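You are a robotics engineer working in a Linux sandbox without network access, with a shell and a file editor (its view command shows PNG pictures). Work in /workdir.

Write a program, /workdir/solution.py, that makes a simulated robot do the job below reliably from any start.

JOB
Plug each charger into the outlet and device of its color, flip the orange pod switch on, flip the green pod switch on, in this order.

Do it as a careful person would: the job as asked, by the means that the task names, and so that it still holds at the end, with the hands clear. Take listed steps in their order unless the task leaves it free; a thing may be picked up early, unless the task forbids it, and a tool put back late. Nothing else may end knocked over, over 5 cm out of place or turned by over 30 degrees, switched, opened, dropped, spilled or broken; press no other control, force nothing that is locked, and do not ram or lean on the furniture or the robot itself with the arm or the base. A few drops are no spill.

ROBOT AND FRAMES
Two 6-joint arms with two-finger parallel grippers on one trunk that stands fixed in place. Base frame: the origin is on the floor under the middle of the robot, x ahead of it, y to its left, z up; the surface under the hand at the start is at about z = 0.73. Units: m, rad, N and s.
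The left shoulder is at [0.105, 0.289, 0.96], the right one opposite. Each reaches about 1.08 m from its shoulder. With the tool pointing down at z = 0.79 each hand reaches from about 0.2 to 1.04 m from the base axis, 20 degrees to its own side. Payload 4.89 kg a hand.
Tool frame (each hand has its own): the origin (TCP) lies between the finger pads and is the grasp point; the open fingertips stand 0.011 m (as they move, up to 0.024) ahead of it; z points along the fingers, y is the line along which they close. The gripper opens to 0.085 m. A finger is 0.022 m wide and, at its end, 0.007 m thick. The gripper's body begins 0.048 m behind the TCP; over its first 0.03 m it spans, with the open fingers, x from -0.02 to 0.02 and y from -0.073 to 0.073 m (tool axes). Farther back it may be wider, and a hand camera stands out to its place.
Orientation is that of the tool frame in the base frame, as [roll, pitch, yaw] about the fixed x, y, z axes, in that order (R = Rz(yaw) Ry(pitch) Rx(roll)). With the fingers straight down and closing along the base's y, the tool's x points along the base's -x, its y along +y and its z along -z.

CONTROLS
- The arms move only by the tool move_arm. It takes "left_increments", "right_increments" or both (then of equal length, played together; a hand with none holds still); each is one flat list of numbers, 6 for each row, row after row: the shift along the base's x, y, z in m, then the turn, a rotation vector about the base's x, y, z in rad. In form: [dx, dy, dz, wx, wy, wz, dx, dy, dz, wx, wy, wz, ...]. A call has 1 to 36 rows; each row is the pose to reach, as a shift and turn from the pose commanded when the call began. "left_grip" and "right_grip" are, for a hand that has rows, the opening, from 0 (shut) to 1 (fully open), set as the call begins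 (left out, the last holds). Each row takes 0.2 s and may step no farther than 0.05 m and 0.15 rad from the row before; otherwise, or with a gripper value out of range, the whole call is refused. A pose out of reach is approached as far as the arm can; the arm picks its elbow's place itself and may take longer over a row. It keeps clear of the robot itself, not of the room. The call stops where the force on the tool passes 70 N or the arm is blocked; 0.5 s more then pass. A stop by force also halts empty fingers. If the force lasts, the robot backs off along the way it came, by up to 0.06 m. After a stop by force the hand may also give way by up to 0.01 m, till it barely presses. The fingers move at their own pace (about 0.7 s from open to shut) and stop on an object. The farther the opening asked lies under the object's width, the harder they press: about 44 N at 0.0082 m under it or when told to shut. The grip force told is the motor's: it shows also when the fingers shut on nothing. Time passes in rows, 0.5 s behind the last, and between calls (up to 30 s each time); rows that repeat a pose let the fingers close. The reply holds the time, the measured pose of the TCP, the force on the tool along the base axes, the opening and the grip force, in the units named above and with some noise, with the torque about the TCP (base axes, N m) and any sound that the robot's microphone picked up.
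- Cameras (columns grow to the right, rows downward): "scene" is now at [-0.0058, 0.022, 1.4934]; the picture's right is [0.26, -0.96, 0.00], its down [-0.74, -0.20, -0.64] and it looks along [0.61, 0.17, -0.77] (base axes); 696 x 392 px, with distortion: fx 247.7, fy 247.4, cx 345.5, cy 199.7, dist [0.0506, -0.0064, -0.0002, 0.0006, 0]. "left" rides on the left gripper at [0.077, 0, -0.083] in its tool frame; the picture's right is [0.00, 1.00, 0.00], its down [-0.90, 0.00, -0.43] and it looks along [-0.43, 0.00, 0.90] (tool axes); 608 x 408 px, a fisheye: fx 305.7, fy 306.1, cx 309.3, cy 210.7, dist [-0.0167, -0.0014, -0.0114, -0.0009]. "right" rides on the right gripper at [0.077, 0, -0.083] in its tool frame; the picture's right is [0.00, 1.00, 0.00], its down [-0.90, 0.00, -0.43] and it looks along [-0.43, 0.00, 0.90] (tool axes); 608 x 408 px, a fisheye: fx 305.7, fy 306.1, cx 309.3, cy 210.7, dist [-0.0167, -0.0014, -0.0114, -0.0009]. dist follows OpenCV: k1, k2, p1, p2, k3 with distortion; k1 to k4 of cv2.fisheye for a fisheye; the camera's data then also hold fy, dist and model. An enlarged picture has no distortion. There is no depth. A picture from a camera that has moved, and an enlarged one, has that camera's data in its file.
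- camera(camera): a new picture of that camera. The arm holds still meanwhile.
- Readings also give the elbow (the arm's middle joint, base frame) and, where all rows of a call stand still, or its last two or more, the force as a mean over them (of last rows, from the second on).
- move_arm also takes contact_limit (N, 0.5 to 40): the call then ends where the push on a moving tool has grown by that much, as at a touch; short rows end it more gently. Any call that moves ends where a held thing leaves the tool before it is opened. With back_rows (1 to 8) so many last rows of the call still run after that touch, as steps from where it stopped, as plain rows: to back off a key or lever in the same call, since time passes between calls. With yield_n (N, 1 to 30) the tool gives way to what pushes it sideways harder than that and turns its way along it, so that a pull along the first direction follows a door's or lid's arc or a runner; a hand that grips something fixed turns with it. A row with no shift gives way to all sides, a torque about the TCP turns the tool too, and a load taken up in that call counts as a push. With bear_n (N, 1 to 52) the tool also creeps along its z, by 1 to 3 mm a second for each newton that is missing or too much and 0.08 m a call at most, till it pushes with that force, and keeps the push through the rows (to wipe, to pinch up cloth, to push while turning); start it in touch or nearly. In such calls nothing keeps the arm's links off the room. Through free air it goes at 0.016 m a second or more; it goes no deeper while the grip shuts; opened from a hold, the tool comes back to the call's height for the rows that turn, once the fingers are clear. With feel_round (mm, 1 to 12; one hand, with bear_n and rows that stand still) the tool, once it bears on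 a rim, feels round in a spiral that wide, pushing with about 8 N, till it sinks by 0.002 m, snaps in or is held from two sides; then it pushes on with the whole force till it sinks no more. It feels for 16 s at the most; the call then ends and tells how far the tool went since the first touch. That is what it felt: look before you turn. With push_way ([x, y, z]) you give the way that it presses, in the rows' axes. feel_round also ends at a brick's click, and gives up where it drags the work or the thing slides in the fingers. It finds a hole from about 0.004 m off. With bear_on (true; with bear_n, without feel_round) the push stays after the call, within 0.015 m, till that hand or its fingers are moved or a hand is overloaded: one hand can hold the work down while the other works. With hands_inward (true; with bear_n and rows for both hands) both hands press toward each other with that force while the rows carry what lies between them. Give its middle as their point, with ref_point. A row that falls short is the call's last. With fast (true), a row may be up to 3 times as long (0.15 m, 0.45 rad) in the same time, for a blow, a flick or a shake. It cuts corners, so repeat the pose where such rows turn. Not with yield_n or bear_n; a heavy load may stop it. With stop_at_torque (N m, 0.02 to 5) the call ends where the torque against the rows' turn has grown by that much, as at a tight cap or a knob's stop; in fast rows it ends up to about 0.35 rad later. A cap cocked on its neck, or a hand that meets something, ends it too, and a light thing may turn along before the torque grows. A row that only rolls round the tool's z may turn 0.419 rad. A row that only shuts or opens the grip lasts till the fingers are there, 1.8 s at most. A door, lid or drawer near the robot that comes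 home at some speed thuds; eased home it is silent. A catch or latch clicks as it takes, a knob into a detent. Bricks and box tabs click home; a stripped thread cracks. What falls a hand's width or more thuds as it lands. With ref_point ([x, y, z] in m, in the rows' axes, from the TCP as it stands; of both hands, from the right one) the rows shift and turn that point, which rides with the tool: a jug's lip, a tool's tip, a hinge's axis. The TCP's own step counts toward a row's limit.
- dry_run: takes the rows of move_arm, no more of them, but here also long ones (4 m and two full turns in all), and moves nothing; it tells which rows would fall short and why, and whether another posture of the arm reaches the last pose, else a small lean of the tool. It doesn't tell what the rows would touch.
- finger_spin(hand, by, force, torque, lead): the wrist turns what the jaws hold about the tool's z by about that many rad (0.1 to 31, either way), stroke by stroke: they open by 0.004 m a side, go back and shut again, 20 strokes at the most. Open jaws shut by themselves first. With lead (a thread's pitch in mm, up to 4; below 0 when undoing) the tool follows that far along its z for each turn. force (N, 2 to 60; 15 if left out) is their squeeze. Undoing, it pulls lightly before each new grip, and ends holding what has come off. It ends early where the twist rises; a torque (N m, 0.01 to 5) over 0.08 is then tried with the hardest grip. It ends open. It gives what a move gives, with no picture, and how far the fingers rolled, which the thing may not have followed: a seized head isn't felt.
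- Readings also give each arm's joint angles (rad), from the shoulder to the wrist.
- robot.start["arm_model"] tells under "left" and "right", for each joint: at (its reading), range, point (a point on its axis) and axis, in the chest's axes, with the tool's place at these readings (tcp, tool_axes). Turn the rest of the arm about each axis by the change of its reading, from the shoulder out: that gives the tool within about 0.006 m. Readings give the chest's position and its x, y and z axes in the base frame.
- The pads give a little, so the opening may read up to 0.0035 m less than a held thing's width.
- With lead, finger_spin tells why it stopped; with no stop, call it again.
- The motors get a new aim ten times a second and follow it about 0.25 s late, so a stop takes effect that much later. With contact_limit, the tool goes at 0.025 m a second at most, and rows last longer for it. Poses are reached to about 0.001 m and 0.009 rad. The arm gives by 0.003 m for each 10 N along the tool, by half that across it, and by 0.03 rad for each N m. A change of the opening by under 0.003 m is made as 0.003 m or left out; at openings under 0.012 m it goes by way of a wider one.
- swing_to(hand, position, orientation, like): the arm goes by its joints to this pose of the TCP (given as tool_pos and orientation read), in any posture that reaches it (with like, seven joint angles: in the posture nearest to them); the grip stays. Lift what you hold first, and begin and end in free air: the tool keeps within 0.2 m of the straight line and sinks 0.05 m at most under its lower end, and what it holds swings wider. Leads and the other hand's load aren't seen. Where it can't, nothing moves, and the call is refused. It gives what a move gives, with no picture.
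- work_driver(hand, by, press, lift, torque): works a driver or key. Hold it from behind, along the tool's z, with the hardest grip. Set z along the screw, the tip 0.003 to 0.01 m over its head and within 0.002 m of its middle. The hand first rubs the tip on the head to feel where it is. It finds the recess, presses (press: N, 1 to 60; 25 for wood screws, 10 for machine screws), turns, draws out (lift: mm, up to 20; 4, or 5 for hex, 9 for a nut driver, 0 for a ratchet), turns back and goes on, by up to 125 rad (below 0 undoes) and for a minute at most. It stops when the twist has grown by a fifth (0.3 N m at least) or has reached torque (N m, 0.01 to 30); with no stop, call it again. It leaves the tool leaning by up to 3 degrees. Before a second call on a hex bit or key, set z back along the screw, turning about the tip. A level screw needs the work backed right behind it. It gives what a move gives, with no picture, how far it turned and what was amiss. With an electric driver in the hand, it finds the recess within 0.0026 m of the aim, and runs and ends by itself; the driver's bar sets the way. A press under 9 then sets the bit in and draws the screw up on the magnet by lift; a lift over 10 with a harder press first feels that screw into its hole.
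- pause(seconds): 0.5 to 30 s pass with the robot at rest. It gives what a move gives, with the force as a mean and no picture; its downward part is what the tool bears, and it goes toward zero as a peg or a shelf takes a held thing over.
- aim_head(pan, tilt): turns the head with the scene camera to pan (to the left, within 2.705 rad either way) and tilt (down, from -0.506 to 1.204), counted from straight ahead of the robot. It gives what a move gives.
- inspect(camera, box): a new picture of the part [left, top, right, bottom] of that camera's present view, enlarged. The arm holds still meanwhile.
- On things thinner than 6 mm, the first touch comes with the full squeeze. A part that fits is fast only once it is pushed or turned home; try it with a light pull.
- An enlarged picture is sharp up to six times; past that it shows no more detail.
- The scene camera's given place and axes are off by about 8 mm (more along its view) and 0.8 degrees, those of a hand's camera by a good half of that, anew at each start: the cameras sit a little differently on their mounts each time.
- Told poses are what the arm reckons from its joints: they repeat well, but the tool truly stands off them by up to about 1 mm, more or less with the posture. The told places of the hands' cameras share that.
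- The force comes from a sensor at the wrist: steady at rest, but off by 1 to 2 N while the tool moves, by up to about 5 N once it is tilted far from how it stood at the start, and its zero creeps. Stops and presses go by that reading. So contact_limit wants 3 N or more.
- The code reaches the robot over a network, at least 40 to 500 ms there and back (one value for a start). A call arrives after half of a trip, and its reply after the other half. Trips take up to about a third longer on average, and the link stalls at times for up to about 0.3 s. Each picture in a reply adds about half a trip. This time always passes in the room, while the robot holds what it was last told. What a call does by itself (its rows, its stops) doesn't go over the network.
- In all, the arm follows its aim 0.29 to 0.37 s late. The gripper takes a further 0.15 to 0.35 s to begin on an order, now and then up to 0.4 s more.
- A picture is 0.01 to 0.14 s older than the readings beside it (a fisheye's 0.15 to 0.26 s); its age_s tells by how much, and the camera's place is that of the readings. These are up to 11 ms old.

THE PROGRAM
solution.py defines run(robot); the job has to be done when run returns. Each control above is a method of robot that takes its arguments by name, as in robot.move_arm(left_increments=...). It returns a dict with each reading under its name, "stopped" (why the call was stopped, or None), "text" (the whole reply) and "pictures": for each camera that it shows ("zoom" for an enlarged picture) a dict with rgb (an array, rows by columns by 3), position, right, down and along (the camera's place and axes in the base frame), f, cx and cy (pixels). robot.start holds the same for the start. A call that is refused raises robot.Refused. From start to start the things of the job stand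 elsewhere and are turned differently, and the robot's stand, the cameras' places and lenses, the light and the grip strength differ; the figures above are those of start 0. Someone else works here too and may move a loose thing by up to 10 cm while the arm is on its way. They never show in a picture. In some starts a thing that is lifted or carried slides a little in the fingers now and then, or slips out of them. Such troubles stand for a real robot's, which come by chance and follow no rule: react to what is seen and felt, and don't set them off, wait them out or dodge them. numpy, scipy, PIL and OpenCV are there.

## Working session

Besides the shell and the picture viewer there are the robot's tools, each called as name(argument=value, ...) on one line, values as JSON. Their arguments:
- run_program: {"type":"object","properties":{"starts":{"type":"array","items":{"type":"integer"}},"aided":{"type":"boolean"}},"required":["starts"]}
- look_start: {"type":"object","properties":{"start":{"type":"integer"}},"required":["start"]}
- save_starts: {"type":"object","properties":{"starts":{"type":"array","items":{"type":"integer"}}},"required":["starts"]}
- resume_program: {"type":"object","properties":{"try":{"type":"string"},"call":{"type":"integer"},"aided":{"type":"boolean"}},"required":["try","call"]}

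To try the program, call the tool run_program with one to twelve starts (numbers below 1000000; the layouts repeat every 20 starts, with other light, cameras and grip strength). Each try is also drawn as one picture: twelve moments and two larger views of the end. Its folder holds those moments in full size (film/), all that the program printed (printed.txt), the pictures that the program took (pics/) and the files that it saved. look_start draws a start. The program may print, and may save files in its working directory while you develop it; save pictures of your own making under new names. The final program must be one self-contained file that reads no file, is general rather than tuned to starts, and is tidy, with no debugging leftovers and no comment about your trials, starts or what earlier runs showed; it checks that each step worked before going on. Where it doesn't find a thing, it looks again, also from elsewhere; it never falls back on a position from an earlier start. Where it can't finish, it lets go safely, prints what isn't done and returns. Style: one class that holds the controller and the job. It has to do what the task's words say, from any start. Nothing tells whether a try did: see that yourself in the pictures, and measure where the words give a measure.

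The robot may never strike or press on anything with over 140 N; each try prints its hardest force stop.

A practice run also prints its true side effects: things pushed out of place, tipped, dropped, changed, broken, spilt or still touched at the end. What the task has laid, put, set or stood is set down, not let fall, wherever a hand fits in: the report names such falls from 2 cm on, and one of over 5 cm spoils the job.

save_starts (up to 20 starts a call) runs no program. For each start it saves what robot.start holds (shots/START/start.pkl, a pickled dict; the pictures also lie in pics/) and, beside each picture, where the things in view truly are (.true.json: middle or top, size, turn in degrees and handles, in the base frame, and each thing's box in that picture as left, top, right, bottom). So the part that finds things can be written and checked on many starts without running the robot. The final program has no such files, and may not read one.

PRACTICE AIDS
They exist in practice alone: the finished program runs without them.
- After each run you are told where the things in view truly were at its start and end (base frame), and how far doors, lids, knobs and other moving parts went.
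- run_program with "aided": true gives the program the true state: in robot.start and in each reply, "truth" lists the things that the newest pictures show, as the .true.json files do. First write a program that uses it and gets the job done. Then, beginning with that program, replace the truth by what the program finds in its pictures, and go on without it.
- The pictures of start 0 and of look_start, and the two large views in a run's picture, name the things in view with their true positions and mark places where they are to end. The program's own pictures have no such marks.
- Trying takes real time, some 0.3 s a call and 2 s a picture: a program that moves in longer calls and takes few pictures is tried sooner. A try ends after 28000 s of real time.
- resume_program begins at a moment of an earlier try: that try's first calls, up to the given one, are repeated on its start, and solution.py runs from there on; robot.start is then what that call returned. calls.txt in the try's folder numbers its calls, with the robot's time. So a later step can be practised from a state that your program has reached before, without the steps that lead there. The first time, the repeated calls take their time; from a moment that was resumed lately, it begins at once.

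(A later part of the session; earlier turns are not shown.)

```bash
cd /workdir; sed -n 940,1415p solution.py
```

```text
        places = places[(abs(self.apply(np.linalg.inv(seen.pose), places)) > size / 2).any(1)]
        shown = np.max([self.seen(seen.shot, colour, places) for colour in self.COLOURS if colour != part[0]], 0)
        return places[shown > 0.6]

    def layers_met(self, leads, hand, opening):
        """In how many of the layers of these points the fingers would meet or enclose a lead."""
        x, y, z = self.apply(np.linalg.inv(hand), leads).T
        met = (abs(x) < 0.013) & (abs(y) < opening / 2 + 0.008) & (z > -self.fingertip(opening) - 0.002)
        return int(np.sum(np.unique(leads[met, 2], return_counts=True)[1] > 1))

    def holds(self, kind, on_side):
        """Where a lying part can be pinched: the place along it, its width there and the tips' height."""
        shape = self.SHAPES[kind]
        half = shape.size / 2
        if kind == 'charger':
            body = itertools.product((-0.003, -0.010, 0.005, -0.018, 0.016), (0.0045, 0.010, 0.018, 0.024))
        else:
            body = itertools.product((-0.004, -0.009, -0.001, -0.016, 0.015), (0.0015, 0.0045))
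        holds = [(along, shape.size[2 if on_side else 1], rise) for along, rise in body]
        holds.append((-half[0] - 0.0135, 2 * shape.sleeve_radius, half[2] - 0.005))
        if kind == 'plug':
            holds.append((-half[0] - shape.sleeve - 0.013, self.LEAD_WIDTH, 0.001))
        return holds

    def grasps(self, part, seen, leads):
        """All ways to pinch a lying part. A firm one is good enough to plug in with; the others serve to tow it."""
        front = self.SHAPES[part[1]].size[0] / 2
        boxes = self.obstacles(part)
        yaw = self.hand_yaw(seen.pose)
        holds = self.holds(part[1], seen.on_side)
        slacks, rolls = (0.011, 0.007), (0, -0.15, 0.15, -0.3, 0.3)
        for (along, width, rise), slack, roll in itertools.product(holds, slacks, rolls):
            opening = width + slack + 0.5 * abs(roll) * width
            height = max(rise, (opening / 2 + 0.007) * abs(roll) + 0.001)
            hand = (self.pose([*self.apply(seen.pose, [along, 0, 0])[:2], self.table + height], yaw, roll=roll)
                    @ self.pose([0, 0, self.fingertip(width)]))
            gap = self.gap_to(boxes, self.apply(hand, self.gripper_points(opening)))
            firm = (yaw == self.yaw_of(seen.pose) and roll == 0 and rise < 0.012 and gap > 0.002
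                    and -0.011 < along < front - 0.0135)
            cost = (3000 * max(0.004 - gap, 0) + 8 * self.missed[part].count(along)
                    + 100 * (abs(along + 0.0035) + rise) + (slack < 0.01) + 15 * abs(roll))
            yield SimpleNamespace(hand=hand, opening=opening, width=width, along=along, firm=firm, cost=cost,
                                  met=self.layers_met(leads, hand, opening), leads=[])

    def plan_grasp(self, part, seen):
        """The best grasp. A part that is caught in another lead is towed clear of it first."""
        shape = self.SHAPES[part[1]]
        half = shape.size / 2
        leads = self.other_leads(part, seen)
        grasps = list(self.grasps(part, seen, leads))
        x, y, z = (self.apply(np.linalg.inv(seen.pose), leads) - [half[0], 0, 0]).T
        on_prongs = (0 < x) & (x < shape.prongs) & (abs(y) < half[1]) & (0 < z) & (z < 0.7 * half[2])
        if (on_prongs.sum() > 1 or part in self.tangled) and self.tries[part] % 4 != 0:
            grasp = min(grasps, key=lambda grasp: grasp.cost + 6 * grasp.met)
            grasp.firm, grasp.leads = False, leads
            return grasp
        return min(grasps, key=lambda grasp: grasp.cost + 1.5 * grasp.met + 10 * (not grasp.firm))

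    def pinch(self, part, grasp):
        """Comes down on a lying part along the fingers and shuts them on it."""
        self.missed[part].append(grasp.along)
        back = (self.table + self.HOVER - 0.008 - grasp.hand[2, 3]) / grasp.hand[2, 2]
        self.go(grasp.hand @ self.pose([0, 0, back]), opening=grasp.opening, hold=3)
        self.unloaded = self.force()
        self.shift(*self.way_to(grasp.hand), step=0.01, contact_limit=6)
        if self.hand()[2, 3] > grasp.hand[2, 3] + 0.003:
            raise RuntimeError('the fingers met something on their way down')
        self.set_opening(0)
        if self.width() < 0.5 * grasp.width:
            raise RuntimeError('the fingers shut on nothing')

    def take(self, part, seen, grasp):
        """Takes a lying part by its body."""
        size = self.SHAPES[part[1]].size
        self.pinch(part, grasp)
        width = self.width()
        on_side = seen.on_side and width > size[1:].mean()
        if not -0.0025 < width - size[2 if on_side else 1] < 0.0015:
            self.set_opening(grasp.opening)
            raise RuntimeError(f'the fingers shut on {1000 * width:.0f} mm')
        self.missed[part].clear()
        self.hold(part, seen.pose, on_side)
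        del self.lying[part]
        self.shift([0, 0, 0.002])

    def hold(self, part, pose, on_side=False):
        self.held = SimpleNamespace(part=part, width=self.width(), on_side=on_side, trail=[],
                                    grip=np.linalg.inv(self.hand()) @ pose)

    def tow(self, part, seen, grasp):
        """Slides a part over the table to where, and turned as, it can be taken firmly."""
        yaw = self.yaw_of(seen.pose)
        turn = 0.0 if self.hand_yaw(seen.pose) == yaw else np.copysign(1.3, yaw) - yaw
        way = self.free_place(part, seen.pose, yaw + np.linspace(0, turn, 4), tow=grasp)
        self.pinch(part, grasp)
        self.shift([0, 0, 0.002])
        if self.shift(way, step=0.005, contact_limit=8) and turn:
            self.shift(turn=[0, 0, turn], step=0.025, contact_limit=8)
        self.shift([0, 0, -0.002])
        self.set_opening(self.width() + 0.009)
        self.missed[part].clear()
        self.tangled.discard(part)
        seen.pose = self.hand() @ np.linalg.inv(grasp.hand) @ seen.pose

    def stand_up(self):
        """Sets down a charger that was taken on its side, and rolls it over its edge by the sleeve."""
        part = self.held.part
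        shape = self.SHAPES[part[1]]
        width = 2 * shape.sleeve_radius
        self.set_down(0.0, (-0.6, 0, 0.6))
        seen = self.examine(part)
        axis = self.pose(self.apply(seen.pose, [-shape.size[0] / 2 - 0.0135, 0, 0]), self.hand_yaw(seen.pose))
        hands = [axis @ self.pose(roll=roll) @ self.pose([0, 0, self.fingertip(width) - 0.004])
                 for roll in np.linspace(0.6, -0.6, 5)]
        self.pinch(part, SimpleNamespace(hand=hands[0], opening=width + 0.009, width=width, along=None))
        for hand in hands:
            self.shift(*self.way_to(self.raised(hand, 0.008)), step=0.02)
        self.shift([0, 0, -0.006], step=0.002, contact_limit=4)
        self.set_opening(width + 0.012)
        self.shift(0.04 * self.hand()[:3, 2], step=0.008)

    def let_go(self):
        self.set_opening(max(self.width(), self.held.width) + 0.009)
        self.held = None

    def check_held(self):
        if self.width() < 0.5 * self.held.width:
            part, self.held = self.held.part, None
            self.lying[part] = SimpleNamespace(pose=self.hand(), rating=0, on_side=False)
            raise RuntimeError('it slipped out of the fingers')

    def carry(self, pose, hold=0):
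        """Moves the held part to a pose, and stops if it or its lead is held back."""
        self.held.trail.append(self.hand())
        for _ in range(3):
            way, turn = self.way_to(pose @ np.linalg.inv(self.held.grip))
            went = self.shift(way, turn, step=0.02, hold=hold, contact_limit=5)
            self.check_held()
            if not went:
                self.tangled.add(self.held.part)
                raise RuntimeError('it was held back on the way')
            if np.linalg.norm(self.way_to(pose @ np.linalg.inv(self.held.grip))[0]) < 0.003:
                return
        raise RuntimeError('a pose is out of reach')

    def lift(self):
        now = self.hand() @ self.held.grip
        half = self.SHAPES[self.held.part[1]].size[2] / 2
        self.carry(self.raised(now, self.table + self.CARRY + half - now[2, 3]))
        return self.hand() @ self.held.grip

    def measure_grip(self):
        """Looks at how the held part sits in the fingers by now."""
        colour, kind = self.held.part
        shape = self.SHAPES[kind]
        aim = self.apply(self.hand() @ self.held.grip, [-0.3 * shape.sleeve, 0, 0])
        shot = self.zoom(aim, 0.5 * shape.size[0] + 0.012)
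        self.check_held()
        start = shot.hand @ self.held.grip
        for slide, tilt in ((0.0008, 0.02), (0.0008, 0.2), (0.005, 0.2)):
            spread = [0.002 + slide, 0.0005, slide, 0.005, tilt, 0.005]
            pose, quality = self.fit_part(shot, colour, kind, start, spread, (60, 40, 25, 15, 8, 4), hidden='flanks')
            if quality > 0.7 and np.linalg.norm(pose[:3, 3] - start[:3, 3]) < 0.002:
                break
        if quality < 0.45:
            raise RuntimeError("how it sits in the fingers can't be made out")
        self.held.grip = np.linalg.inv(shot.hand) @ pose

    def set_down(self, yaw=None, rolls=(0,)):
        """Puts the held part on a free place of the table and lets go of it."""
        part = self.held.part
        now = self.lift()
        yaw = self.yaw_of(now) if yaw is None else yaw
        self.carry(self.pose(now[:3, 3] + self.free_place(part, now, [yaw], rolls), yaw))
        self.lower()

    def take_back(self):
        """Carries the held part back the way that it came and lets go of it there."""
        trail = [self.hand()]
        for hand in self.held.trail[:0:-1]:
            if np.linalg.norm(hand[:3, 3] - trail[-1][:3, 3]) > 0.005:
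                trail.append(hand)
        for hand in trail[1:]:
            self.shift(*self.way_to(hand), step=0.02, contact_limit=10)
            self.check_held()
        self.lower()

    def lower(self):
        """Lowers the held part until the table bears it, and lets go of it."""
        floor = self.table + self.fingertip(self.held.width)
        self.shift([0, 0, floor - self.hand()[2, 3]], step=0.005, contact_limit=4)
        self.relax(self.unloaded)
        self.lying[self.held.part] = SimpleNamespace(pose=self.hand() @ self.held.grip, rating=1, on_side=False)
        self.let_go()

    # ------------------------------------------------------------------ plugging in

    def before_socket(self, part, gap):
        """The part's pose with its prongs' tips this far in front of the socket."""
        return self.home(part) @ self.pose([-self.SHAPES[part[1]].prongs - gap, 0, 0])

    def depth(self):
        """How far the held part's prongs are in its socket."""
        part = self.held.part
        return self.apply(np.linalg.inv(self.before_socket(part, 0)), (self.hand() @ self.held.grip)[:3, 3])[0]

    def bring(self):
        """Carries the held part to the front of its socket, around what is plugged in already."""
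        part = self.held.part
        now = self.lift()
        socket = self.sockets[part]
        start = self.apply(np.linalg.inv(socket), now[:3, 3])
        ready = self.apply(np.linalg.inv(socket), self.before_socket(part, 0.03)[:3, 3])
        lane = min(ready[0], -0.06)
        for other in self.seated:
            across = self.apply(np.linalg.inv(socket), self.sockets[other][:3, 3])[1]
            if min(start[1], 0) - 0.05 < across < max(start[1], 0) + 0.05:
                lane = min(lane, -self.corridor(other).half[0] * 2 - 0.04)
        if start[0] > lane:
            self.carry(self.pose(socket[:3, :3] @ [lane - start[0], 0, 0]) @ now)
        if lane < ready[0] - 0.01:
            self.carry(socket @ self.pose([lane, 0, start[2]]))
        self.carry(socket @ self.pose([ready[0], 0, start[2]]), hold=2)
        self.measure_grip()
        self.check_grip_serves()
        self.carry(self.raised(self.before_socket(part, self.STANDOFF), start[2]))

    def check_grip_serves(self):
        """The fingers must stay behind the part's front, cover enough of it and stand about upright."""
        half = self.SHAPES[self.held.part[1]].size / 2
        hand = np.linalg.inv(self.held.grip)
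        tips = self.apply(hand, [[0.011, 0, -self.fingertip(self.held.width)],
                                 [0.011, 0, 0.01 - self.fingertip(self.held.width)],
                                 [-0.011, 0, -self.fingertip(self.held.width)]])
        if (tips[:2, 0].max() > half[0] - 0.001 or tips[0, 0] < 0.012 - half[0] or tips[[0, 2], 2].mean() > 0.0005
                or tips[:, 2].min() < -half[2] - 0.008 or hand[2, 2] < np.cos(0.2)):
            raise RuntimeError('it has slid in the fingers')

    def line_up(self, offset):
        """Sets the prongs just in front of the socket, shifted across it by an offset."""
        target = self.before_socket(self.held.part, 0.003) @ self.pose([0, *offset])
        for _ in range(3):
            went = self.shift(*self.way_to(target @ np.linalg.inv(self.held.grip)), hold=2, contact_limit=5)
            self.check_held()
            miss = self.apply(np.linalg.inv(target), (self.hand() @ self.held.grip)[:3, 3])
            if not went:
                target = target @ self.pose([min(miss[0], 0) - 0.002, 0, 0])
            elif np.linalg.norm(miss[1:]) < 0.0004:
                return

    def push(self, way, rest, travel, limit):
        """Pushes along a way in short steps, up to a force, until something snaps. Returns whether it did."""
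        start = self.hand()[:3, 3]
        for _ in range(25):
            left = travel - (self.hand()[:3, 3] - start) @ way
            spare = limit - (rest - self.force()) @ way
            if spare < 2 or left < -0.003:
                break
            went = self.shift(way * np.clip(min(left / 2, spare / self.STIFFNESS), 0.0015, 0.003))
            if self.heard('snap') or self.heard('click'):
                return True
            if not went:
                break
        return False

    def relax(self, rest):
        """Takes the load off the hand, so that it doesn't lurch when the fingers open."""
        for _ in range(5):
            load = self.force() - rest
            if np.linalg.norm(load) < 2.5:
                return
            self.shift(0.75 * load / self.STIFFNESS, hold=1)

    def insert(self):
        """Feels for the socket with light pushes, then pushes the held part in. Returns whether it snapped."""
        part = self.held.part
        inward, prongs = self.sockets[part][:3, 0], self.SHAPES[part[1]].prongs
        entered = 0.0033
        for offset in self.PROBES:
            self.line_up(np.array(offset) * 0.0014)
            rest = self.force()
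            self.shift(inward * (0.007 - self.depth()), step=0.002, contact_limit=8)
            self.check_held()
            snapped = self.heard('snap') or (self.depth() > 0 and self.push(inward, rest, prongs - self.depth(), 22))
            if snapped or self.depth() > entered:
                snapped = snapped or self.push(inward, rest, prongs - self.depth(), 58)
                self.relax(rest)
                self.let_go()
                return snapped
            entered = np.clip(self.depth() + 0.0024, 0.002, entered)
            self.shift(-inward * (0.003 + max(self.depth(), 0) + (rest - self.force()) @ inward / self.STIFFNESS))
        raise RuntimeError("the prongs don't find the socket")

    def gap_at_socket(self, part):
        """How far the part stands out of its socket, or None if it isn't in it."""
        home = self.home(part)
        prongs = self.SHAPES[part[1]].prongs
        for back, rise, loose in ((0.01, 0.01, 1), (-0.06, 0.015, 2), (0.03, 0.03, 3)):
            self.travel(self.pose([*self.apply(home, [-back, 0, 0])[:2], self.table + self.HOVER + rise],
                                  self.yaw_of(home)), opening=0.05)
            shot = self.zoom(home[:3, 3], 0.05)
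            for out in (0, prongs / 3, 2 * prongs / 3):
                spread = [0.004, *(loose * np.array([0.001, 0.0003, 0.03, 0.01, 0.01]))]
                pose, quality = self.fit_part(shot, *part, home @ self.pose([-out, 0, 0]), spread,
                                              (30, 15, 8, 4), hidden='front')
                gap = -self.apply(np.linalg.inv(home), pose[:3, 3])[0]
                if quality > 0.75 - 0.05 * loose and -0.002 < gap < prongs:
                    return gap
        return None

    def reach_around(self, hand, opening):
        """Brings the open fingers down on both sides of a part that is in its socket."""
        self.go(self.raised(hand, self.table + self.HOVER - hand[2, 3]), opening=opening, hold=3)
        self.unloaded = self.force()
        self.shift(*self.way_to(hand), step=0.008, contact_limit=5)
        if self.hand()[2, 3] > hand[2, 3] + 0.003:
            raise RuntimeError('the fingers met something on their way down')

    def press_home(self, part, gap):
        """Takes a part that stands out of its socket by the sleeve and pushes it in from behind."""
        shape = self.SHAPES[part[1]]
        width = 2 * shape.sleeve_radius
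        behind = [-gap - shape.size[0] / 2 - 0.0135, 0, self.fingertip(width) - 0.005]
        self.reach_around(self.home(part) @ self.pose(behind), width + 0.009)
        self.set_opening(width + 0.003 if part[1] == 'charger' else 0)
        self.push(self.sockets[part][:3, 0], self.unloaded, gap + 0.0025, 58)
        self.relax(self.unloaded)
        self.set_opening(width + 0.009)

    def regrasp(self, part, gap):
        """Takes hold of the body of a part that is stuck in its socket."""
        size = self.SHAPES[part[1]].size
        pose = self.home(part) @ self.pose([-gap, 0, 0])
        self.reach_around(pose @ self.pose([-0.004, 0, self.fingertip(size[1]) - 0.37 * size[2]]), size[1] + 0.011)
        self.set_opening(0)
        self.hold(part, pose)

    def confirm(self, part, snapped):
        """Looks whether a part is fully in its socket, and presses it home if it is only partly in."""
        self.seated.discard(part)
        for presses in range(3):
            gap = self.gap_at_socket(part)
            if gap is None:
                raise RuntimeError("it isn't in its socket")
            if gap < self.SHAPES[part[1]].play and (snapped or presses):
                self.seated.add(part)
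                return
            if presses < 2:
                self.press_home(part, gap)
        self.regrasp(part, gap)
        raise RuntimeError("it won't go all the way in")

    def plug_in(self, part):
        """One try at a part. It may end with the part only moved to where it is easier to take."""
        seen = self.examine(part)
        grasp = self.plan_grasp(part, seen)
        if not grasp.firm or self.blockers(part):
            self.tow(part, seen, grasp)
            return
        self.take(part, seen, grasp)
        if self.held.on_side:
            self.stand_up()
            return
        self.measure_grip()
        self.bring()
        self.confirm(part, self.insert())
        print(' '.join(part), 'is plugged in')

    def recover(self):
        """Ends a failed try with nothing in the hand."""
        if not self.held:
            return
        part = self.held.part
        try:
            if part not in self.tangled:
                if self.depth() > -0.025:
                    self.shift(-self.sockets[part][:3, 0] * (self.depth() + 0.03), step=0.008)
                self.set_down()
        except RuntimeError as trouble:
            print(f"{' '.join(part)}: {trouble}")
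        if self.held:
            self.take_back()
            self.lying = {other: seen for other, seen in self.lying.items() if other == part}

    def plug_all(self, kind):
        """Plugs in all parts of one kind. What lies in the way of the next one is dealt with first."""
        while left := [(colour, kind) for colour in self.COLOURS if (colour, kind) not in self.seated]:
            unseen = [part for part in left if part not in self.lying]
            if unseen:
                self.search(unseen, self.sockets[unseen[0]][:3, 3] - [0.1, 0.05, 0])
            part = self.charger_due() or max(left, key=lambda part: self.lying[part].pose[0, 3])
            part = (self.blockers(part) or [part])[0]
            self.tries[part] += 1
            if self.tries[part] > self.MOST_TRIES:
                raise RuntimeError(f"the {' '.join(part)} won't go in")
            try:
                self.plug_in(part)
            except RuntimeError as trouble:
                print(f"{' '.join(part)}: {trouble}; trying again")
                self.recover()

    def connect(self):
        """Plugs in both ends of each lead, until a last look finds all six still in."""
        while len(self.seated) < len(self.sockets):
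            self.plug_all('charger')
            self.plug_all('plug')
            for part in self.sockets:
                try:
                    self.confirm(part, True)
                except RuntimeError as trouble:
                    print(f"{' '.join(part)}: {trouble}")
                    self.recover()

    # ------------------------------------------------------------------ the switches

    def locate_knob(self, colour):
        """The pose of a pod's knob, and whether it stands at the end of its slot nearest the plug."""
        port = self.sockets[colour, 'plug']
        top = port @ self.pose([0.025, 0, 0.010])
        for back, apart in ((0.0, 0.02), (0.015, 0.028), (-0.01, 0.015)):
            shots = self.look_from_both_sides(top, back, 0.032, apart)
            for pair in itertools.product(*(self.spot_knobs(shot, top) for shot in shots)):
                meeting, miss = self.triangulate(shots, pair)
                if miss < 0.0015 and abs(meeting[2] - top[2, 3]) < 0.01:
                    knob, quality = self.fit_knob(shots, self.pose(meeting, self.yaw_of(port)))
                    if quality > 0.5:
                        slot = np.mean([self.slot_ahead(shot, colour, knob) for shot in shots])
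                        knob[2, 3] = (knob[2, 3] + top[2, 3] + self.KNOB[2] / 2) / 2
                        return knob, slot < 0.0068
        raise RuntimeError(f'the switch of the {colour} pod was not found')

    def switch_on(self, colour):
        """Slides a pod's knob toward its plug with the shut fingers."""
        for _ in range(4):
            knob, is_on = self.locate_knob(colour)
            if is_on:
                self.switched.append(colour)
                print(f'the {colour} pod is switched on')
                return
            behind = knob @ self.pose([self.KNOB[0] / 2 + 0.014, 0, self.fingertip(0) + 0.0021 - self.KNOB[2] / 2])
            self.go(self.raised(behind, 0.018), opening=0, hold=5)
            if self.shift(*self.way_to(behind), step=0.004, hold=1, contact_limit=4):
                rest = self.force()
                if self.push(-knob[:3, 0], rest, 0.009, 45):
                    self.push(-knob[:3, 0], rest, 0.003, 9)
                self.shift(knob[:3, 0] * (0.003 + np.linalg.norm(self.force() - rest) / self.STIFFNESS), hold=1)
        raise RuntimeError(f"the switch of the {colour} pod won't go on")

    # ------------------------------------------------------------------ the job

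    def withdraw(self):
        """Lets go of what is in the hand and takes the hand clear."""
        try:
            self.recover()
        except RuntimeError as trouble:
            print(trouble)
        if self.held or 0.001 < self.width() < 0.036:
            self.set_opening(self.width() + 0.009)
        self.shift([0, 0, max(self.table + 0.25 - self.hand()[2, 3], 0)], step=0.02)

    def run(self):
        try:
            self.prepare()
            self.connect()
            for colour in self.SWITCHES:
                self.switch_on(colour)
        except Exception as trouble:
            print(f'stopping: {trouble}')
        self.withdraw()
        undone = [f"plugging in the {' '.join(part)}" for part in self.tries if part not in self.seated]
        undone += [f'switching on the {colour} pod' for colour in self.SWITCHES if colour not in self.switched]
        print('not done: ' + ', '.join(undone) if undone else 'all steps are done')


def run(robot):
    ChargingJob(robot).run()
```

run_program(starts=[180,181,182,183,184,185,186,187,188,189])

```text
start 180: the program ran to its end; ended at 408 s after 293 calls; force stops 0; side effects: none; picture: runs/022_start180/film.png
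truly, at the start (base frame, m): orange charger lead middle [0.627, 0.211, 0.734]; orange charger middle [0.668, 0.468, 0.747], turned -22.0 degrees; orange charger plug middle [0.634, -0.037, 0.736], turned -166.0 degrees; green charger lead middle [0.603, 0.278, 0.733]; green charger middle [0.573, 0.525, 0.747], turned -6.0 degrees; green charger plug middle [0.678, 0.054, 0.736], turned -150.0 degrees; blue charger lead middle [0.426, 0.165, 0.733]; blue charger middle [0.476, 0.396, 0.747], turned -24.0 degrees; blue charger plug middle [0.427, -0.06, 0.736], turned -168.0 degrees; yellow gear middle [0.624, -0.242, 0.752], turned -90.0 degrees; receiver module middle [0.678, -0.25, 0.755], turned -90.0 degrees; white gear middle [0.624, -0.31, 0.752], turned -90.0 degrees; battery pack middle [0.678, -0.31, 0.756], turned -90.0 degrees; drive housing middle [0.525, -0.32, 0.751], turned -90.0 degrees; charging chart middle [0.892, 0.255, 0.863], turned -88.0 degrees; red shaft gear middle [0.624, -0.378, 0.77], turned -90.0 degrees
truly, at the end (base frame, m): orange charger lead middle [0.601, 0.361, 0.743]; orange charger middle [0.698, 0.535, 0.771], turned -90.0 degrees; orange charger plug middle [0.706, 0.186, 0.776], turned -90.0 degrees; green charger lead middle [0.611, 0.278, 0.746]; green charger middle [0.698, 0.45, 0.772], turned -90.0 degrees; green charger plug middle [0.706, 0.106, 0.776], turned -90.0 degrees; blue charger lead middle [0.62, 0.179, 0.75]; blue charger middle [0.698, 0.365, 0.772], turned -90.0 degrees; blue charger plug middle [0.705, -0.01, 0.763], turned -90.0 degrees; green pod switch middle [0.748, 0.102, 0.789], slid to 0.006 (shut 0.0, open 0.006); charging chart middle [0.892, 0.255, 0.863], turned -88.0 degrees; red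 shaft gear middle [0.624, -0.378, 0.77], turned -90.0 degrees; receiver module middle [0.678, -0.25, 0.755], turned -90.0 degrees; drive housing middle [0.525, -0.32, 0.751], turned -90.0 degrees; yellow gear middle [0.624, -0.242, 0.752], turned -90.0 degrees
truly, parts that move: red mailer right inner wall turns from 90 (shut) to 0 (open) degrees: 0 at the start, 0 to 0 on the way, 0 at the end; orange pod switch slides from 0 (shut) to 6 (open) mm: -0 at the start, -0 to 6 on the way, 6 at the end; green pod switch slides from 0 (shut) to 6 (open) mm: -0 at the start, -0 to 6 on the way, 6 at the end
orange charger is plugged in
green charger is plugged in
blue charger is plugged in
green plug is plugged in
orange plug is plugged in
blue plug is plugged in
the orange pod is switched on
the green pod is switched on
all steps are done

start 181: the program ran to its end; ended at 588 s after 310 calls; force stops 0; side effects: none; picture: runs/022_start181/film.png
truly, at the start (base frame, m): orange charger lead middle [0.62, 0.227, 0.733]; orange charger middle [0.67, 0.482, 0.747], turned -24.0 degrees; orange charger plug middle [0.621, -0.022, 0.736], turned -168.0 degrees; green charger lead middle [0.568, 0.329, 0.733]; green charger middle [0.597, 0.575, 0.747], turned -19.0 degrees; green charger plug middle [0.589, 0.093, 0.736], turned -163.0 degrees; blue charger lead middle [0.453, 0.263, 0.733]; blue charger middle [0.497, 0.495, 0.747], turned -23.0 degrees; blue charger plug middle [0.46, 0.038, 0.736], turned -167.0 degrees; yellow gear middle [0.624, -0.192, 0.752], turned -90.0 degrees; receiver module middle [0.678, -0.2, 0.755], turned -90.0 degrees; white gear middle [0.624, -0.26, 0.752], turned -90.0 degrees; battery pack middle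 [0.678, -0.26, 0.756], turned -90.0 degrees; drive housing middle [0.525, -0.27, 0.751], turned -90.0 degrees
truly, at the end (base frame, m): orange charger lead middle [0.607, 0.41, 0.743]; orange charger middle [0.698, 0.585, 0.772], turned -90.0 degrees; orange charger plug middle [0.706, 0.236, 0.776], turned -90.0 degrees; green charger lead middle [0.609, 0.328, 0.747]; green charger middle [0.698, 0.5, 0.772], turned -90.0 degrees; green charger plug middle [0.705, 0.156, 0.776], turned -90.0 degrees; blue charger lead middle [0.619, 0.231, 0.747]; blue charger middle [0.698, 0.415, 0.772], turned -90.0 degrees; blue charger plug middle [0.706, 0.04, 0.763], turned -90.0 degrees; green pod switch middle [0.748, 0.152, 0.789], slid to 0.006 (shut 0.0, open 0.006); charging chart middle [0.898, 0.343, 0.863], turned -89.0 degrees; receiver module middle [0.678, -0.2, 0.755], turned -90.0 degrees; yellow gear middle [0.624, -0.192, 0.752], turned -90.0 degrees
truly, parts that move: orange pod switch slides from 0 (shut) to 6 (open) mm: -0 at the start, -0 to 6 on the way, 6 at the end; green pod switch slides from 0 (shut) to 6 (open) mm: -0 at the start, -0 to 6 on the way, 6 at the end
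orange charger is plugged in
green charger is plugged in
blue charger is plugged in
orange plug: the fingers shut on nothing; trying again
orange plug is plugged in
green plug is plugged in
blue plug is plugged in
the orange pod is switched on
the green pod is switched on
all steps are done

start 182: the program ran to its end; ended at 364 s after 266 calls; force stops 0; side effects: none; picture: runs/022_start182/film.png
truly, at the start (base frame, m): orange charger lead middle [0.643, 0.255, 0.733]; orange charger middle [0.661, 0.515, 0.747], turned -17.0 degrees; orange charger plug middle [0.676, 0.009, 0.736], turned -161.0 degrees; green charger lead middle [0.557, 0.3, 0.733]; green charger middle [0.58, 0.547, 0.747], turned -18.0 degrees; green charger plug middle [0.583, 0.065, 0.736], turned -162.0 degrees; blue charger lead middle [0.491, 0.291, 0.733]; blue charger middle [0.51, 0.526, 0.747], turned -17.0 degrees; blue charger plug middle [0.521, 0.068, 0.736], turned -161.0 degrees; yellow gear middle [0.624, -0.192, 0.752], turned -90.0 degrees; receiver module middle [0.678, -0.2, 0.755], turned -90.0 degrees; white gear middle [0.624, -0.26, 0.752], turned -90.0 degrees; battery pack middle [0.678, -0.26, 0.756], turned -90.0 degrees; drive housing middle [0.525, -0.27, 0.751], turned -90.0 degrees; red shaft gear middle [0.624, -0.328, 0.77], turned -90.0 degrees; drive motor middle [0.678, -0.32, 0.755], turned -90.0 degrees
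truly, at the end (base frame, m): orange charger lead middle [0.612, 0.399, 0.743]; orange charger middle [0.698, 0.585, 0.772], turned -90.0 degrees; orange charger plug middle [0.706, 0.236, 0.776], turned -90.0 degrees; green charger lead middle [0.612, 0.349, 0.747]; green charger middle [0.698, 0.5, 0.772], turned -90.0 degrees; green charger plug middle [0.705, 0.156, 0.776], turned -91.0 degrees; blue charger lead middle [0.618, 0.231, 0.748]; blue charger middle [0.698, 0.415, 0.772], turned -90.0 degrees; blue charger plug middle [0.706, 0.04, 0.763], turned -90.0 degrees; green pod switch middle [0.748, 0.152, 0.789], slid to 0.006 (shut 0.0, open 0.006); charging chart middle [0.895, 0.361, 0.863], turned -87.0 degrees; receiver module middle [0.678, -0.2, 0.755], turned -90.0 degrees; yellow gear middle [0.624, -0.192, 0.752], turned -90.0 degrees
truly, parts that move: orange pod switch slides from 0 (shut) to 6 (open) mm: -0 at the start, -0 to 6 on the way, 6 at the end; green pod switch slides from 0 (shut) to 6 (open) mm: -0 at the start, -0 to 6 on the way, 6 at the end
orange charger is plugged in
green charger is plugged in
blue charger is plugged in
orange plug is plugged in
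green plug is plugged in
blue plug is plugged in
the orange pod is switched on
the green pod is switched on
all steps are done

start 183: the program ran to its end; ended at 357 s after 264 calls; force stops 0; side effects: none; picture: runs/022_start183/film.png
truly, at the start (base frame, m): orange charger lead middle [0.639, 0.313, 0.733]; orange charger middle [0.661, 0.572, 0.747], turned -18.0 degrees; orange charger plug middle [0.665, 0.066, 0.736], turned -162.0 degrees; green charger lead middle [0.557, 0.25, 0.733]; green charger middle [0.58, 0.497, 0.747], turned -18.0 degrees; green charger plug middle [0.583, 0.015, 0.736], turned -162.0 degrees; blue charger lead middle [0.426, 0.155, 0.733]; blue charger middle [0.403, 0.39, 0.747], turned -7.0 degrees; blue charger plug middle [0.495, -0.059, 0.736], turned -151.0 degrees; yellow gear middle [0.624, -0.242, 0.752], turned -90.0 degrees; receiver module middle [0.678, -0.25, 0.755], turned -90.0 degrees; white gear middle [0.624, -0.31, 0.752], turned -90.0 degrees; battery pack middle [0.678, -0.31, 0.756], turned -90.0 degrees; drive housing middle [0.525, -0.32, 0.751], turned -90.0 degrees; red shaft gear middle [0.624, -0.378, 0.77], turned -90.0 degrees
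truly, at the end (base frame, m): orange charger lead middle [0.603, 0.362, 0.744]; orange charger middle [0.698, 0.535, 0.772], turned -90.0 degrees; orange charger plug middle [0.705, 0.186, 0.776], turned -90.0 degrees; green charger lead middle [0.605, 0.279, 0.745]; green charger middle [0.698, 0.45, 0.772], turned -90.0 degrees; green charger plug middle [0.706, 0.106, 0.776], turned -91.0 degrees; blue charger lead middle [0.62, 0.179, 0.75]; blue charger middle [0.698, 0.365, 0.772], turned -90.0 degrees; blue charger plug middle [0.706, -0.01, 0.763], turned -90.0 degrees; green pod switch middle [0.748, 0.102, 0.789], slid to 0.006 (shut 0.0, open 0.006); charging chart middle [0.901, 0.26, 0.863], turned -89.0 degrees; red shaft gear middle [0.624, -0.378, 0.77], turned -90.0 degrees; receiver module middle [0.678, -0.25, 0.755], turned -90.0 degrees; drive housing middle [0.525, -0.32, 0.751], turned -90.0 degrees
truly, parts that move: orange pod switch slides from 0 (shut) to 6 (open) mm: -0 at the start, -0 to 6 on the way, 6 at the end; green pod switch slides from 0 (shut) to 6 (open) mm: -0 at the start, -0 to 6 on the way, 6 at the end
green charger is plugged in
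orange charger is plugged in
blue charger is plugged in
orange plug is plugged in
green plug is plugged in
blue plug is plugged in
the orange pod is switched on
the green pod is switched on
all steps are done

start 184: the program ran to its end; ended at 443 s after 280 calls; force stops 0; side effects: none; picture: runs/022_start184/film.png
truly, at the start (base frame, m): orange charger lead middle [0.728, 0.231, 0.733]; orange charger middle [0.738, 0.491, 0.747], turned -15.0 degrees; orange charger plug middle [0.767, -0.015, 0.736], turned -159.0 degrees; green charger lead middle [0.609, 0.201, 0.733]; green charger middle [0.651, 0.445, 0.747], turned -23.0 degrees; green charger plug middle [0.615, -0.036, 0.736], turned -167.0 degrees; blue charger lead middle [0.59, 0.314, 0.733]; blue charger middle [0.61, 0.548, 0.747], turned -17.0 degrees; blue charger plug middle [0.627, 0.098, 0.736], turned -162.0 degrees
truly, at the end (base frame, m): orange charger lead middle [0.702, 0.414, 0.744]; orange charger middle [0.798, 0.585, 0.772], turned -90.0 degrees; orange charger plug middle [0.805, 0.236, 0.776], turned -90.0 degrees; green charger lead middle [0.706, 0.324, 0.747]; green charger middle [0.797, 0.5, 0.772], turned -90.0 degrees; green charger plug middle [0.806, 0.156, 0.775], turned -90.0 degrees; blue charger lead middle [0.719, 0.231, 0.746]; blue charger middle [0.798, 0.415, 0.772], turned -90.0 degrees; blue charger plug middle [0.806, 0.04, 0.762], turned -91.0 degrees; green pod switch middle [0.848, 0.152, 0.789], slid to 0.006 (shut 0.0, open 0.006); charging chart middle [1.001, 0.299, 0.863], turned -92.0 degrees; receiver module middle [0.778, -0.2, 0.755], turned -90.0 degrees; yellow gear middle [0.724, -0.192, 0.752],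 turned -90.0 degrees
truly, parts that move: red mailer right inner wall turns from 90 (shut) to 0 (open) degrees: 0 at the start, 0 to 0 on the way, 0 at the end; red mailer right front ear turns from 90 (shut) to 0 (open) degrees: -0 at the start, -0 to -0 on the way, -0 at the end; red mailer right wall top turns from 90 (shut) to 0 (open) degrees: 0 at the start, 0 to 0 on the way, 0 at the end; red mailer right outer wall turns from 90 (shut) to 0 (open) degrees: -0 at the start, -0 to -0 on the way, -0 at the end; orange pod switch slides from 0 (shut) to 6 (open) mm: -0 at the start, -0 to 6 on the way, 6 at the end; green pod switch slides from 0 (shut) to 6 (open) mm: -0 at the start, -0 to 6 on the way, 6 at the end
orange charger is plugged in
green charger is plugged in
blue charger is plugged in
orange plug is plugged in
blue plug is plugged in
green plug is plugged in
the orange pod is switched on
the green pod is switched on
all steps are done

start 185: the program ran to its end; ended at 397 s after 303 calls; force stops 0; side effects: none; picture: runs/022_start185/film.png
truly, at the start (base frame, m): orange charger lead middle [0.625, 0.208, 0.733]; orange charger middle [0.654, 0.467, 0.747], turned -19.0 degrees; orange charger plug middle [0.645, -0.039, 0.736], turned -163.0 degrees; green charger lead middle [0.563, 0.245, 0.733]; green charger middle [0.58, 0.492, 0.747], turned -17.0 degrees; green charger plug middle [0.595, 0.01, 0.736], turned -161.0 degrees; blue charger lead middle [0.454, 0.131, 0.733]; blue charger middle [0.471, 0.367, 0.747], turned -16.0 degrees; blue charger plug middle [0.487, -0.091, 0.736], turned -160.0 degrees; yellow gear middle [0.624, -0.242, 0.752], turned -90.0 degrees; receiver module middle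 [0.678, -0.25, 0.755], turned -90.0 degrees; white gear middle [0.624, -0.31, 0.752], turned -90.0 degrees; battery pack middle [0.678, -0.31, 0.756], turned -90.0 degrees; drive housing middle [0.525, -0.32, 0.751], turned -90.0 degrees
truly, at the end (base frame, m): orange charger lead middle [0.602, 0.362, 0.744]; orange charger middle [0.698, 0.535, 0.772], turned -90.0 degrees; orange charger plug middle [0.706, 0.186, 0.776], turned -90.0 degrees; green charger lead middle [0.605, 0.279, 0.745]; green charger middle [0.697, 0.45, 0.772], turned -90.0 degrees; green charger plug middle [0.706, 0.106, 0.776], turned -91.0 degrees; blue charger lead middle [0.62, 0.178, 0.751]; blue charger middle [0.698, 0.365, 0.772], turned -90.0 degrees; blue charger plug middle [0.706, -0.01, 0.763], turned -90.0 degrees; green pod switch middle [0.748, 0.102, 0.789], slid to 0.006 (shut 0.0, open 0.006); charging chart middle [0.899, 0.298, 0.863], turned -89.0 degrees; red shaft gear middle [0.624, -0.378, 0.77], turned -90.0 degrees; receiver module middle [0.678, -0.25, 0.755], turned -90.0 degrees; drive housing middle [0.525, -0.32, 0.751], turned -90.0 degrees
truly, parts that move: red mailer right inner wall turns from 90 (shut) to 0 (open) degrees: 0 at the start, 0 to 0 on the way, 0 at the end; orange pod switch slides from 0 (shut) to 6 (open) mm: -0 at the start, -0 to 6 on the way, 6 at the end; green pod switch slides from 0 (shut) to 6 (open) mm: -0 at the start, -0 to 6 on the way, 6 at the end
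orange charger is plugged in
green charger is plugged in
blue charger is plugged in
orange plug is plugged in
green plug is plugged in
blue plug is plugged in
the orange pod is switched on
the green pod is switched on
all steps are done

start 186: the program ran to its end; ended at 450 s after 303 calls; force stops 0; side effects: none; picture: runs/022_start186/film.png
truly, at the start (base frame, m): orange charger lead middle [0.642, 0.236, 0.734]; orange charger middle [0.675, 0.494, 0.747], turned -20.0 degrees; orange charger plug middle [0.656, -0.012, 0.736], turned -164.0 degrees; green charger lead middle [0.615, 0.296, 0.733]; green charger middle [0.61, 0.544, 0.747], turned -11.0 degrees; green charger plug middle [0.668, 0.065, 0.736], turned -156.0 degrees; blue charger lead middle [0.471, 0.169, 0.733]; blue charger middle [0.469, 0.406, 0.747], turned -12.0 degrees; blue charger plug middle [0.521, -0.05, 0.736], turned -156.0 degrees; yellow gear middle [0.624, -0.242, 0.752], turned -90.0 degrees; receiver module middle [0.678, -0.25, 0.755], turned -90.0 degrees; white gear middle [0.624, -0.31, 0.752], turned -90.0 degrees; drive housing middle [0.525, -0.32, 0.751], turned -90.0 degrees; battery pack middle [0.678, -0.31, 0.756], turned -90.0 degrees; red shaft gear middle [0.624, -0.378, 0.77], turned -90.0 degrees; drive motor middle [0.678, -0.37, 0.755], turned -90.0 degrees
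truly, at the end (base frame, m): orange charger lead middle [0.601, 0.36, 0.745]; orange charger middle [0.698, 0.535, 0.772], turned -90.0 degrees; orange charger plug middle [0.705, 0.186, 0.776], turned -91.0 degrees; green charger lead middle [0.613, 0.285, 0.744]; green charger middle [0.698, 0.45, 0.772], turned -90.0 degrees; green charger plug middle [0.706, 0.107, 0.776], turned -91.0 degrees; blue charger lead middle [0.622, 0.179, 0.749]; blue charger middle [0.698, 0.365, 0.772], turned -90.0 degrees; blue charger plug middle [0.705, -0.01, 0.763], turned -90.0 degrees; green pod switch middle [0.748, 0.102, 0.789], slid to 0.006 (shut 0.0, open 0.006); charging chart middle [0.892, 0.26, 0.863], turned -89.0 degrees; red shaft gear middle [0.624, -0.378, 0.77], turned -90.0 degrees; receiver module middle [0.678, -0.25, 0.755], turned -90.0 degrees; drive housing middle [0.525, -0.32, 0.751], turned -90.0 degrees
truly, parts that move: orange pod switch slides from 0 (shut) to 6 (open) mm: -0 at the start, -0 to 6 on the way, 6 at the end; green pod switch slides from 0 (shut) to 6 (open) mm: -0 at the start, -0 to 6 on the way, 6 at the end
orange charger is plugged in
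green charger is plugged in
blue charger is plugged in
green plug is plugged in
orange plug is plugged in
blue plug is plugged in
the orange pod is switched on
the green pod is switched on
all steps are done

start 187: the program ran to its end; ended at 457 s after 292 calls; force stops 0; side effects: none; picture: runs/022_start187/film.png
truly, at the start (base frame, m): orange charger lead middle [0.637, 0.249, 0.733]; orange charger middle [0.675, 0.506, 0.747], turned -21.0 degrees; orange charger plug middle [0.649, 0.001, 0.736], turned -165.0 degrees; green charger lead middle [0.637, 0.448, 0.733]; green charger middle [0.672, 0.698, 0.747], turned -16.0 degrees; green charger plug middle [0.689, 0.216, 0.736], turned -160.0 degrees; blue charger lead middle [0.476, 0.231, 0.733]; blue charger middle [0.445, 0.465, 0.747], turned -5.0 degrees; blue charger plug middle [0.552, 0.019, 0.736], turned -149.0 degrees; yellow gear middle [0.624, -0.142, 0.752], turned -90.0 degrees; receiver module middle [0.678, -0.15, 0.755], turned -90.0 degrees; white gear middle [0.624, -0.21, 0.752], turned -90.0 degrees; battery pack middle [0.678, -0.21, 0.756], turned -90.0 degrees; drive housing middle [0.525, -0.22, 0.751], turned -90.0 degrees; red shaft gear middle [0.624, -0.278, 0.77], turned -90.0 degrees; drive motor middle [0.678, -0.27, 0.755], turned -90.0 degrees
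truly, at the end (base frame, m): orange charger lead middle [0.602, 0.461, 0.743]; orange charger middle [0.698, 0.635, 0.771], turned -90.0 degrees; orange charger plug middle [0.705, 0.286, 0.775], turned -90.0 degrees; green charger lead middle [0.608, 0.382, 0.746]; green charger middle [0.698, 0.55, 0.772], turned -90.0 degrees; green charger plug middle [0.706, 0.207, 0.776], turned -91.0 degrees; blue charger lead middle [0.619, 0.278, 0.75]; blue charger middle [0.698, 0.465, 0.772], turned -90.0 degrees; blue charger plug middle [0.705, 0.09, 0.763], turned -90.0 degrees; green pod switch middle [0.748, 0.202, 0.789], slid to 0.006 (shut 0.0, open 0.006); charging chart middle [0.898, 0.35, 0.863], turned -88.0 degrees; receiver module middle [0.678, -0.15, 0.755], turned -90.0 degrees
truly, parts that move: orange pod switch slides from 0 (shut) to 6 (open) mm: -0 at the start, -0 to 6 on the way, 6 at the end; green pod switch slides from 0 (shut) to 6 (open) mm: -0 at the start, -0 to 6 on the way, 6 at the end
orange charger is plugged in
green charger is plugged in
blue charger is plugged in
green plug is plugged in
orange plug is plugged in
blue plug is plugged in
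the orange pod is switched on
the green pod is switched on
all steps are done

start 188: the program ran to its end; ended at 413 s after 290 calls; force stops 0; side effects: none; picture: runs/022_start188/film.png
truly, at the start (base frame, m): orange charger lead middle [0.734, 0.32, 0.733]; orange charger middle [0.77, 0.578, 0.747], turned -21.0 degrees; orange charger plug middle [0.748, 0.072, 0.736], turned -165.0 degrees; green charger lead middle [0.668, 0.335, 0.733]; green charger middle [0.694, 0.581, 0.747], turned -19.0 degrees; green charger plug middle [0.692, 0.099, 0.736], turned -163.0 degrees; blue charger lead middle [0.586, 0.174, 0.733]; blue charger middle [0.54, 0.406, 0.747], turned -1.0 degrees; blue charger plug middle [0.676, -0.032, 0.736], turned -145.0 degrees; yellow gear middle [0.724, -0.192, 0.752], turned -90.0 degrees; drive housing middle [0.625, -0.27, 0.751], turned -90.0 degrees
truly, at the end (base frame, m): orange charger lead middle [0.704, 0.413, 0.744]; orange charger middle [0.798, 0.585, 0.772], turned -90.0 degrees; orange charger plug middle [0.805, 0.237, 0.776], turned -90.0 degrees; green charger lead middle [0.705, 0.328, 0.746]; green charger middle [0.798, 0.5, 0.772], turned -90.0 degrees; green charger plug middle [0.806, 0.157, 0.776], turned -90.0 degrees; blue charger lead middle [0.718, 0.231, 0.746]; blue charger middle [0.798, 0.415, 0.772], turned -90.0 degrees; blue charger plug middle [0.806, 0.04, 0.763], turned -90.0 degrees; green pod switch middle [0.848, 0.153, 0.789], slid to 0.006 (shut 0.0, open 0.006); charging chart middle [1.008, 0.344, 0.863], turned -90.0 degrees; receiver module middle [0.778, -0.2, 0.755], turned -90.0 degrees; yellow gear middle [0.724, -0.192, 0.752], turned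 -90.0 degrees
truly, parts that move: red mailer right inner wall turns from 90 (shut) to 0 (open) degrees: 0 at the start, 0 to 0 on the way, 0 at the end; red mailer right front ear turns from 90 (shut) to 0 (open) degrees: -0 at the start, -0 to -0 on the way, -0 at the end; red mailer right wall top turns from 90 (shut) to 0 (open) degrees: 0 at the start, 0 to 0 on the way, 0 at the end; red mailer right outer wall turns from 90 (shut) to 0 (open) degrees: -0 at the start, -0 to -0 on the way, -0 at the end; orange pod switch slides from 0 (shut) to 6 (open) mm: -0 at the start, -0 to 6 on the way, 6 at the end; green pod switch slides from 0 (shut) to 6 (open) mm: -0 at the start, -0 to 6 on the way, 6 at the end
orange charger is plugged in
green charger is plugged in
blue charger is plugged in
orange plug is plugged in
green plug is plugged in
blue plug is plugged in
the orange pod is switched on
the green pod is switched on
all steps are done

start 189: the program ran to its end; ended at 503 s after 291 calls; force stops 0; side effects: none; picture: runs/022_start189/film.png
truly, at the start (base frame, m): orange charger lead middle [0.6, 0.178, 0.733]; orange charger middle [0.65, 0.433, 0.747], turned -28.0 degrees; orange charger plug middle [0.567, -0.067, 0.736], turned -172.0 degrees; green charger lead middle [0.566, 0.329, 0.733]; green charger middle [0.638, 0.566, 0.747], turned -29.0 degrees; green charger plug middle [0.546, 0.093, 0.736], turned -173.0 degrees; blue charger lead middle [0.43, 0.149, 0.733]; blue charger middle [0.439, 0.385, 0.747], turned -15.0 degrees; blue charger plug middle [0.469, -0.072, 0.736], turned -159.0 degrees; yellow gear middle [0.624, -0.242, 0.752], turned -90.0 degrees; receiver module middle [0.678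, -0.25, 0.755], turned -90.0 degrees; charging chart middle [0.899, 0.282, 0.863], turned -89.0 degrees; white gear middle [0.624, -0.31, 0.752], turned -90.0 degrees; drive housing middle [0.525, -0.32, 0.751], turned -90.0 degrees; battery pack middle [0.678, -0.31, 0.756], turned -90.0 degrees; red shaft gear middle [0.624, -0.378, 0.77], turned -90.0 degrees
truly, at the end (base frame, m): orange charger lead middle [0.602, 0.362, 0.744]; orange charger middle [0.698, 0.535, 0.771], turned -90.0 degrees; orange charger plug middle [0.706, 0.186, 0.776], turned -90.0 degrees; green charger lead middle [0.606, 0.28, 0.745]; green charger middle [0.698, 0.45, 0.772], turned -90.0 degrees; green charger plug middle [0.706, 0.106, 0.776], turned -90.0 degrees; blue charger lead middle [0.62, 0.179, 0.751]; blue charger middle [0.698, 0.365, 0.772], turned -90.0 degrees; blue charger plug middle [0.706, -0.01, 0.763], turned -90.0 degrees; green pod switch middle [0.748, 0.102, 0.789], slid to 0.006 (shut 0.0, open 0.006); charging chart middle [0.899, 0.282, 0.863], turned -89.0 degrees; red shaft gear middle [0.624, -0.378, 0.77], turned -90.0 degrees; receiver module middle [0.678, -0.25, 0.755], turned -90.0 degrees; drive housing middle [0.525, -0.32, 0.751], turned -90.0 degrees
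truly, parts that move: red mailer right inner wall turns from 90 (shut) to 0 (open) degrees: 0 at the start, 0 to 0 on the way, 0 at the end; orange pod switch slides from 0 (shut) to 6 (open) mm: -0 at the start, -0 to 6 on the way, 6 at the end; green pod switch slides from 0 (shut) to 6 (open) mm: -0 at the start, -0 to 6 on the way, 6 at the end
orange charger is plugged in
green charger is plugged in
blue charger is plugged in
orange plug is plugged in
green plug is plugged in
blue plug is plugged in
the orange pod is switched on
the green pod is switched on
all steps are done
```

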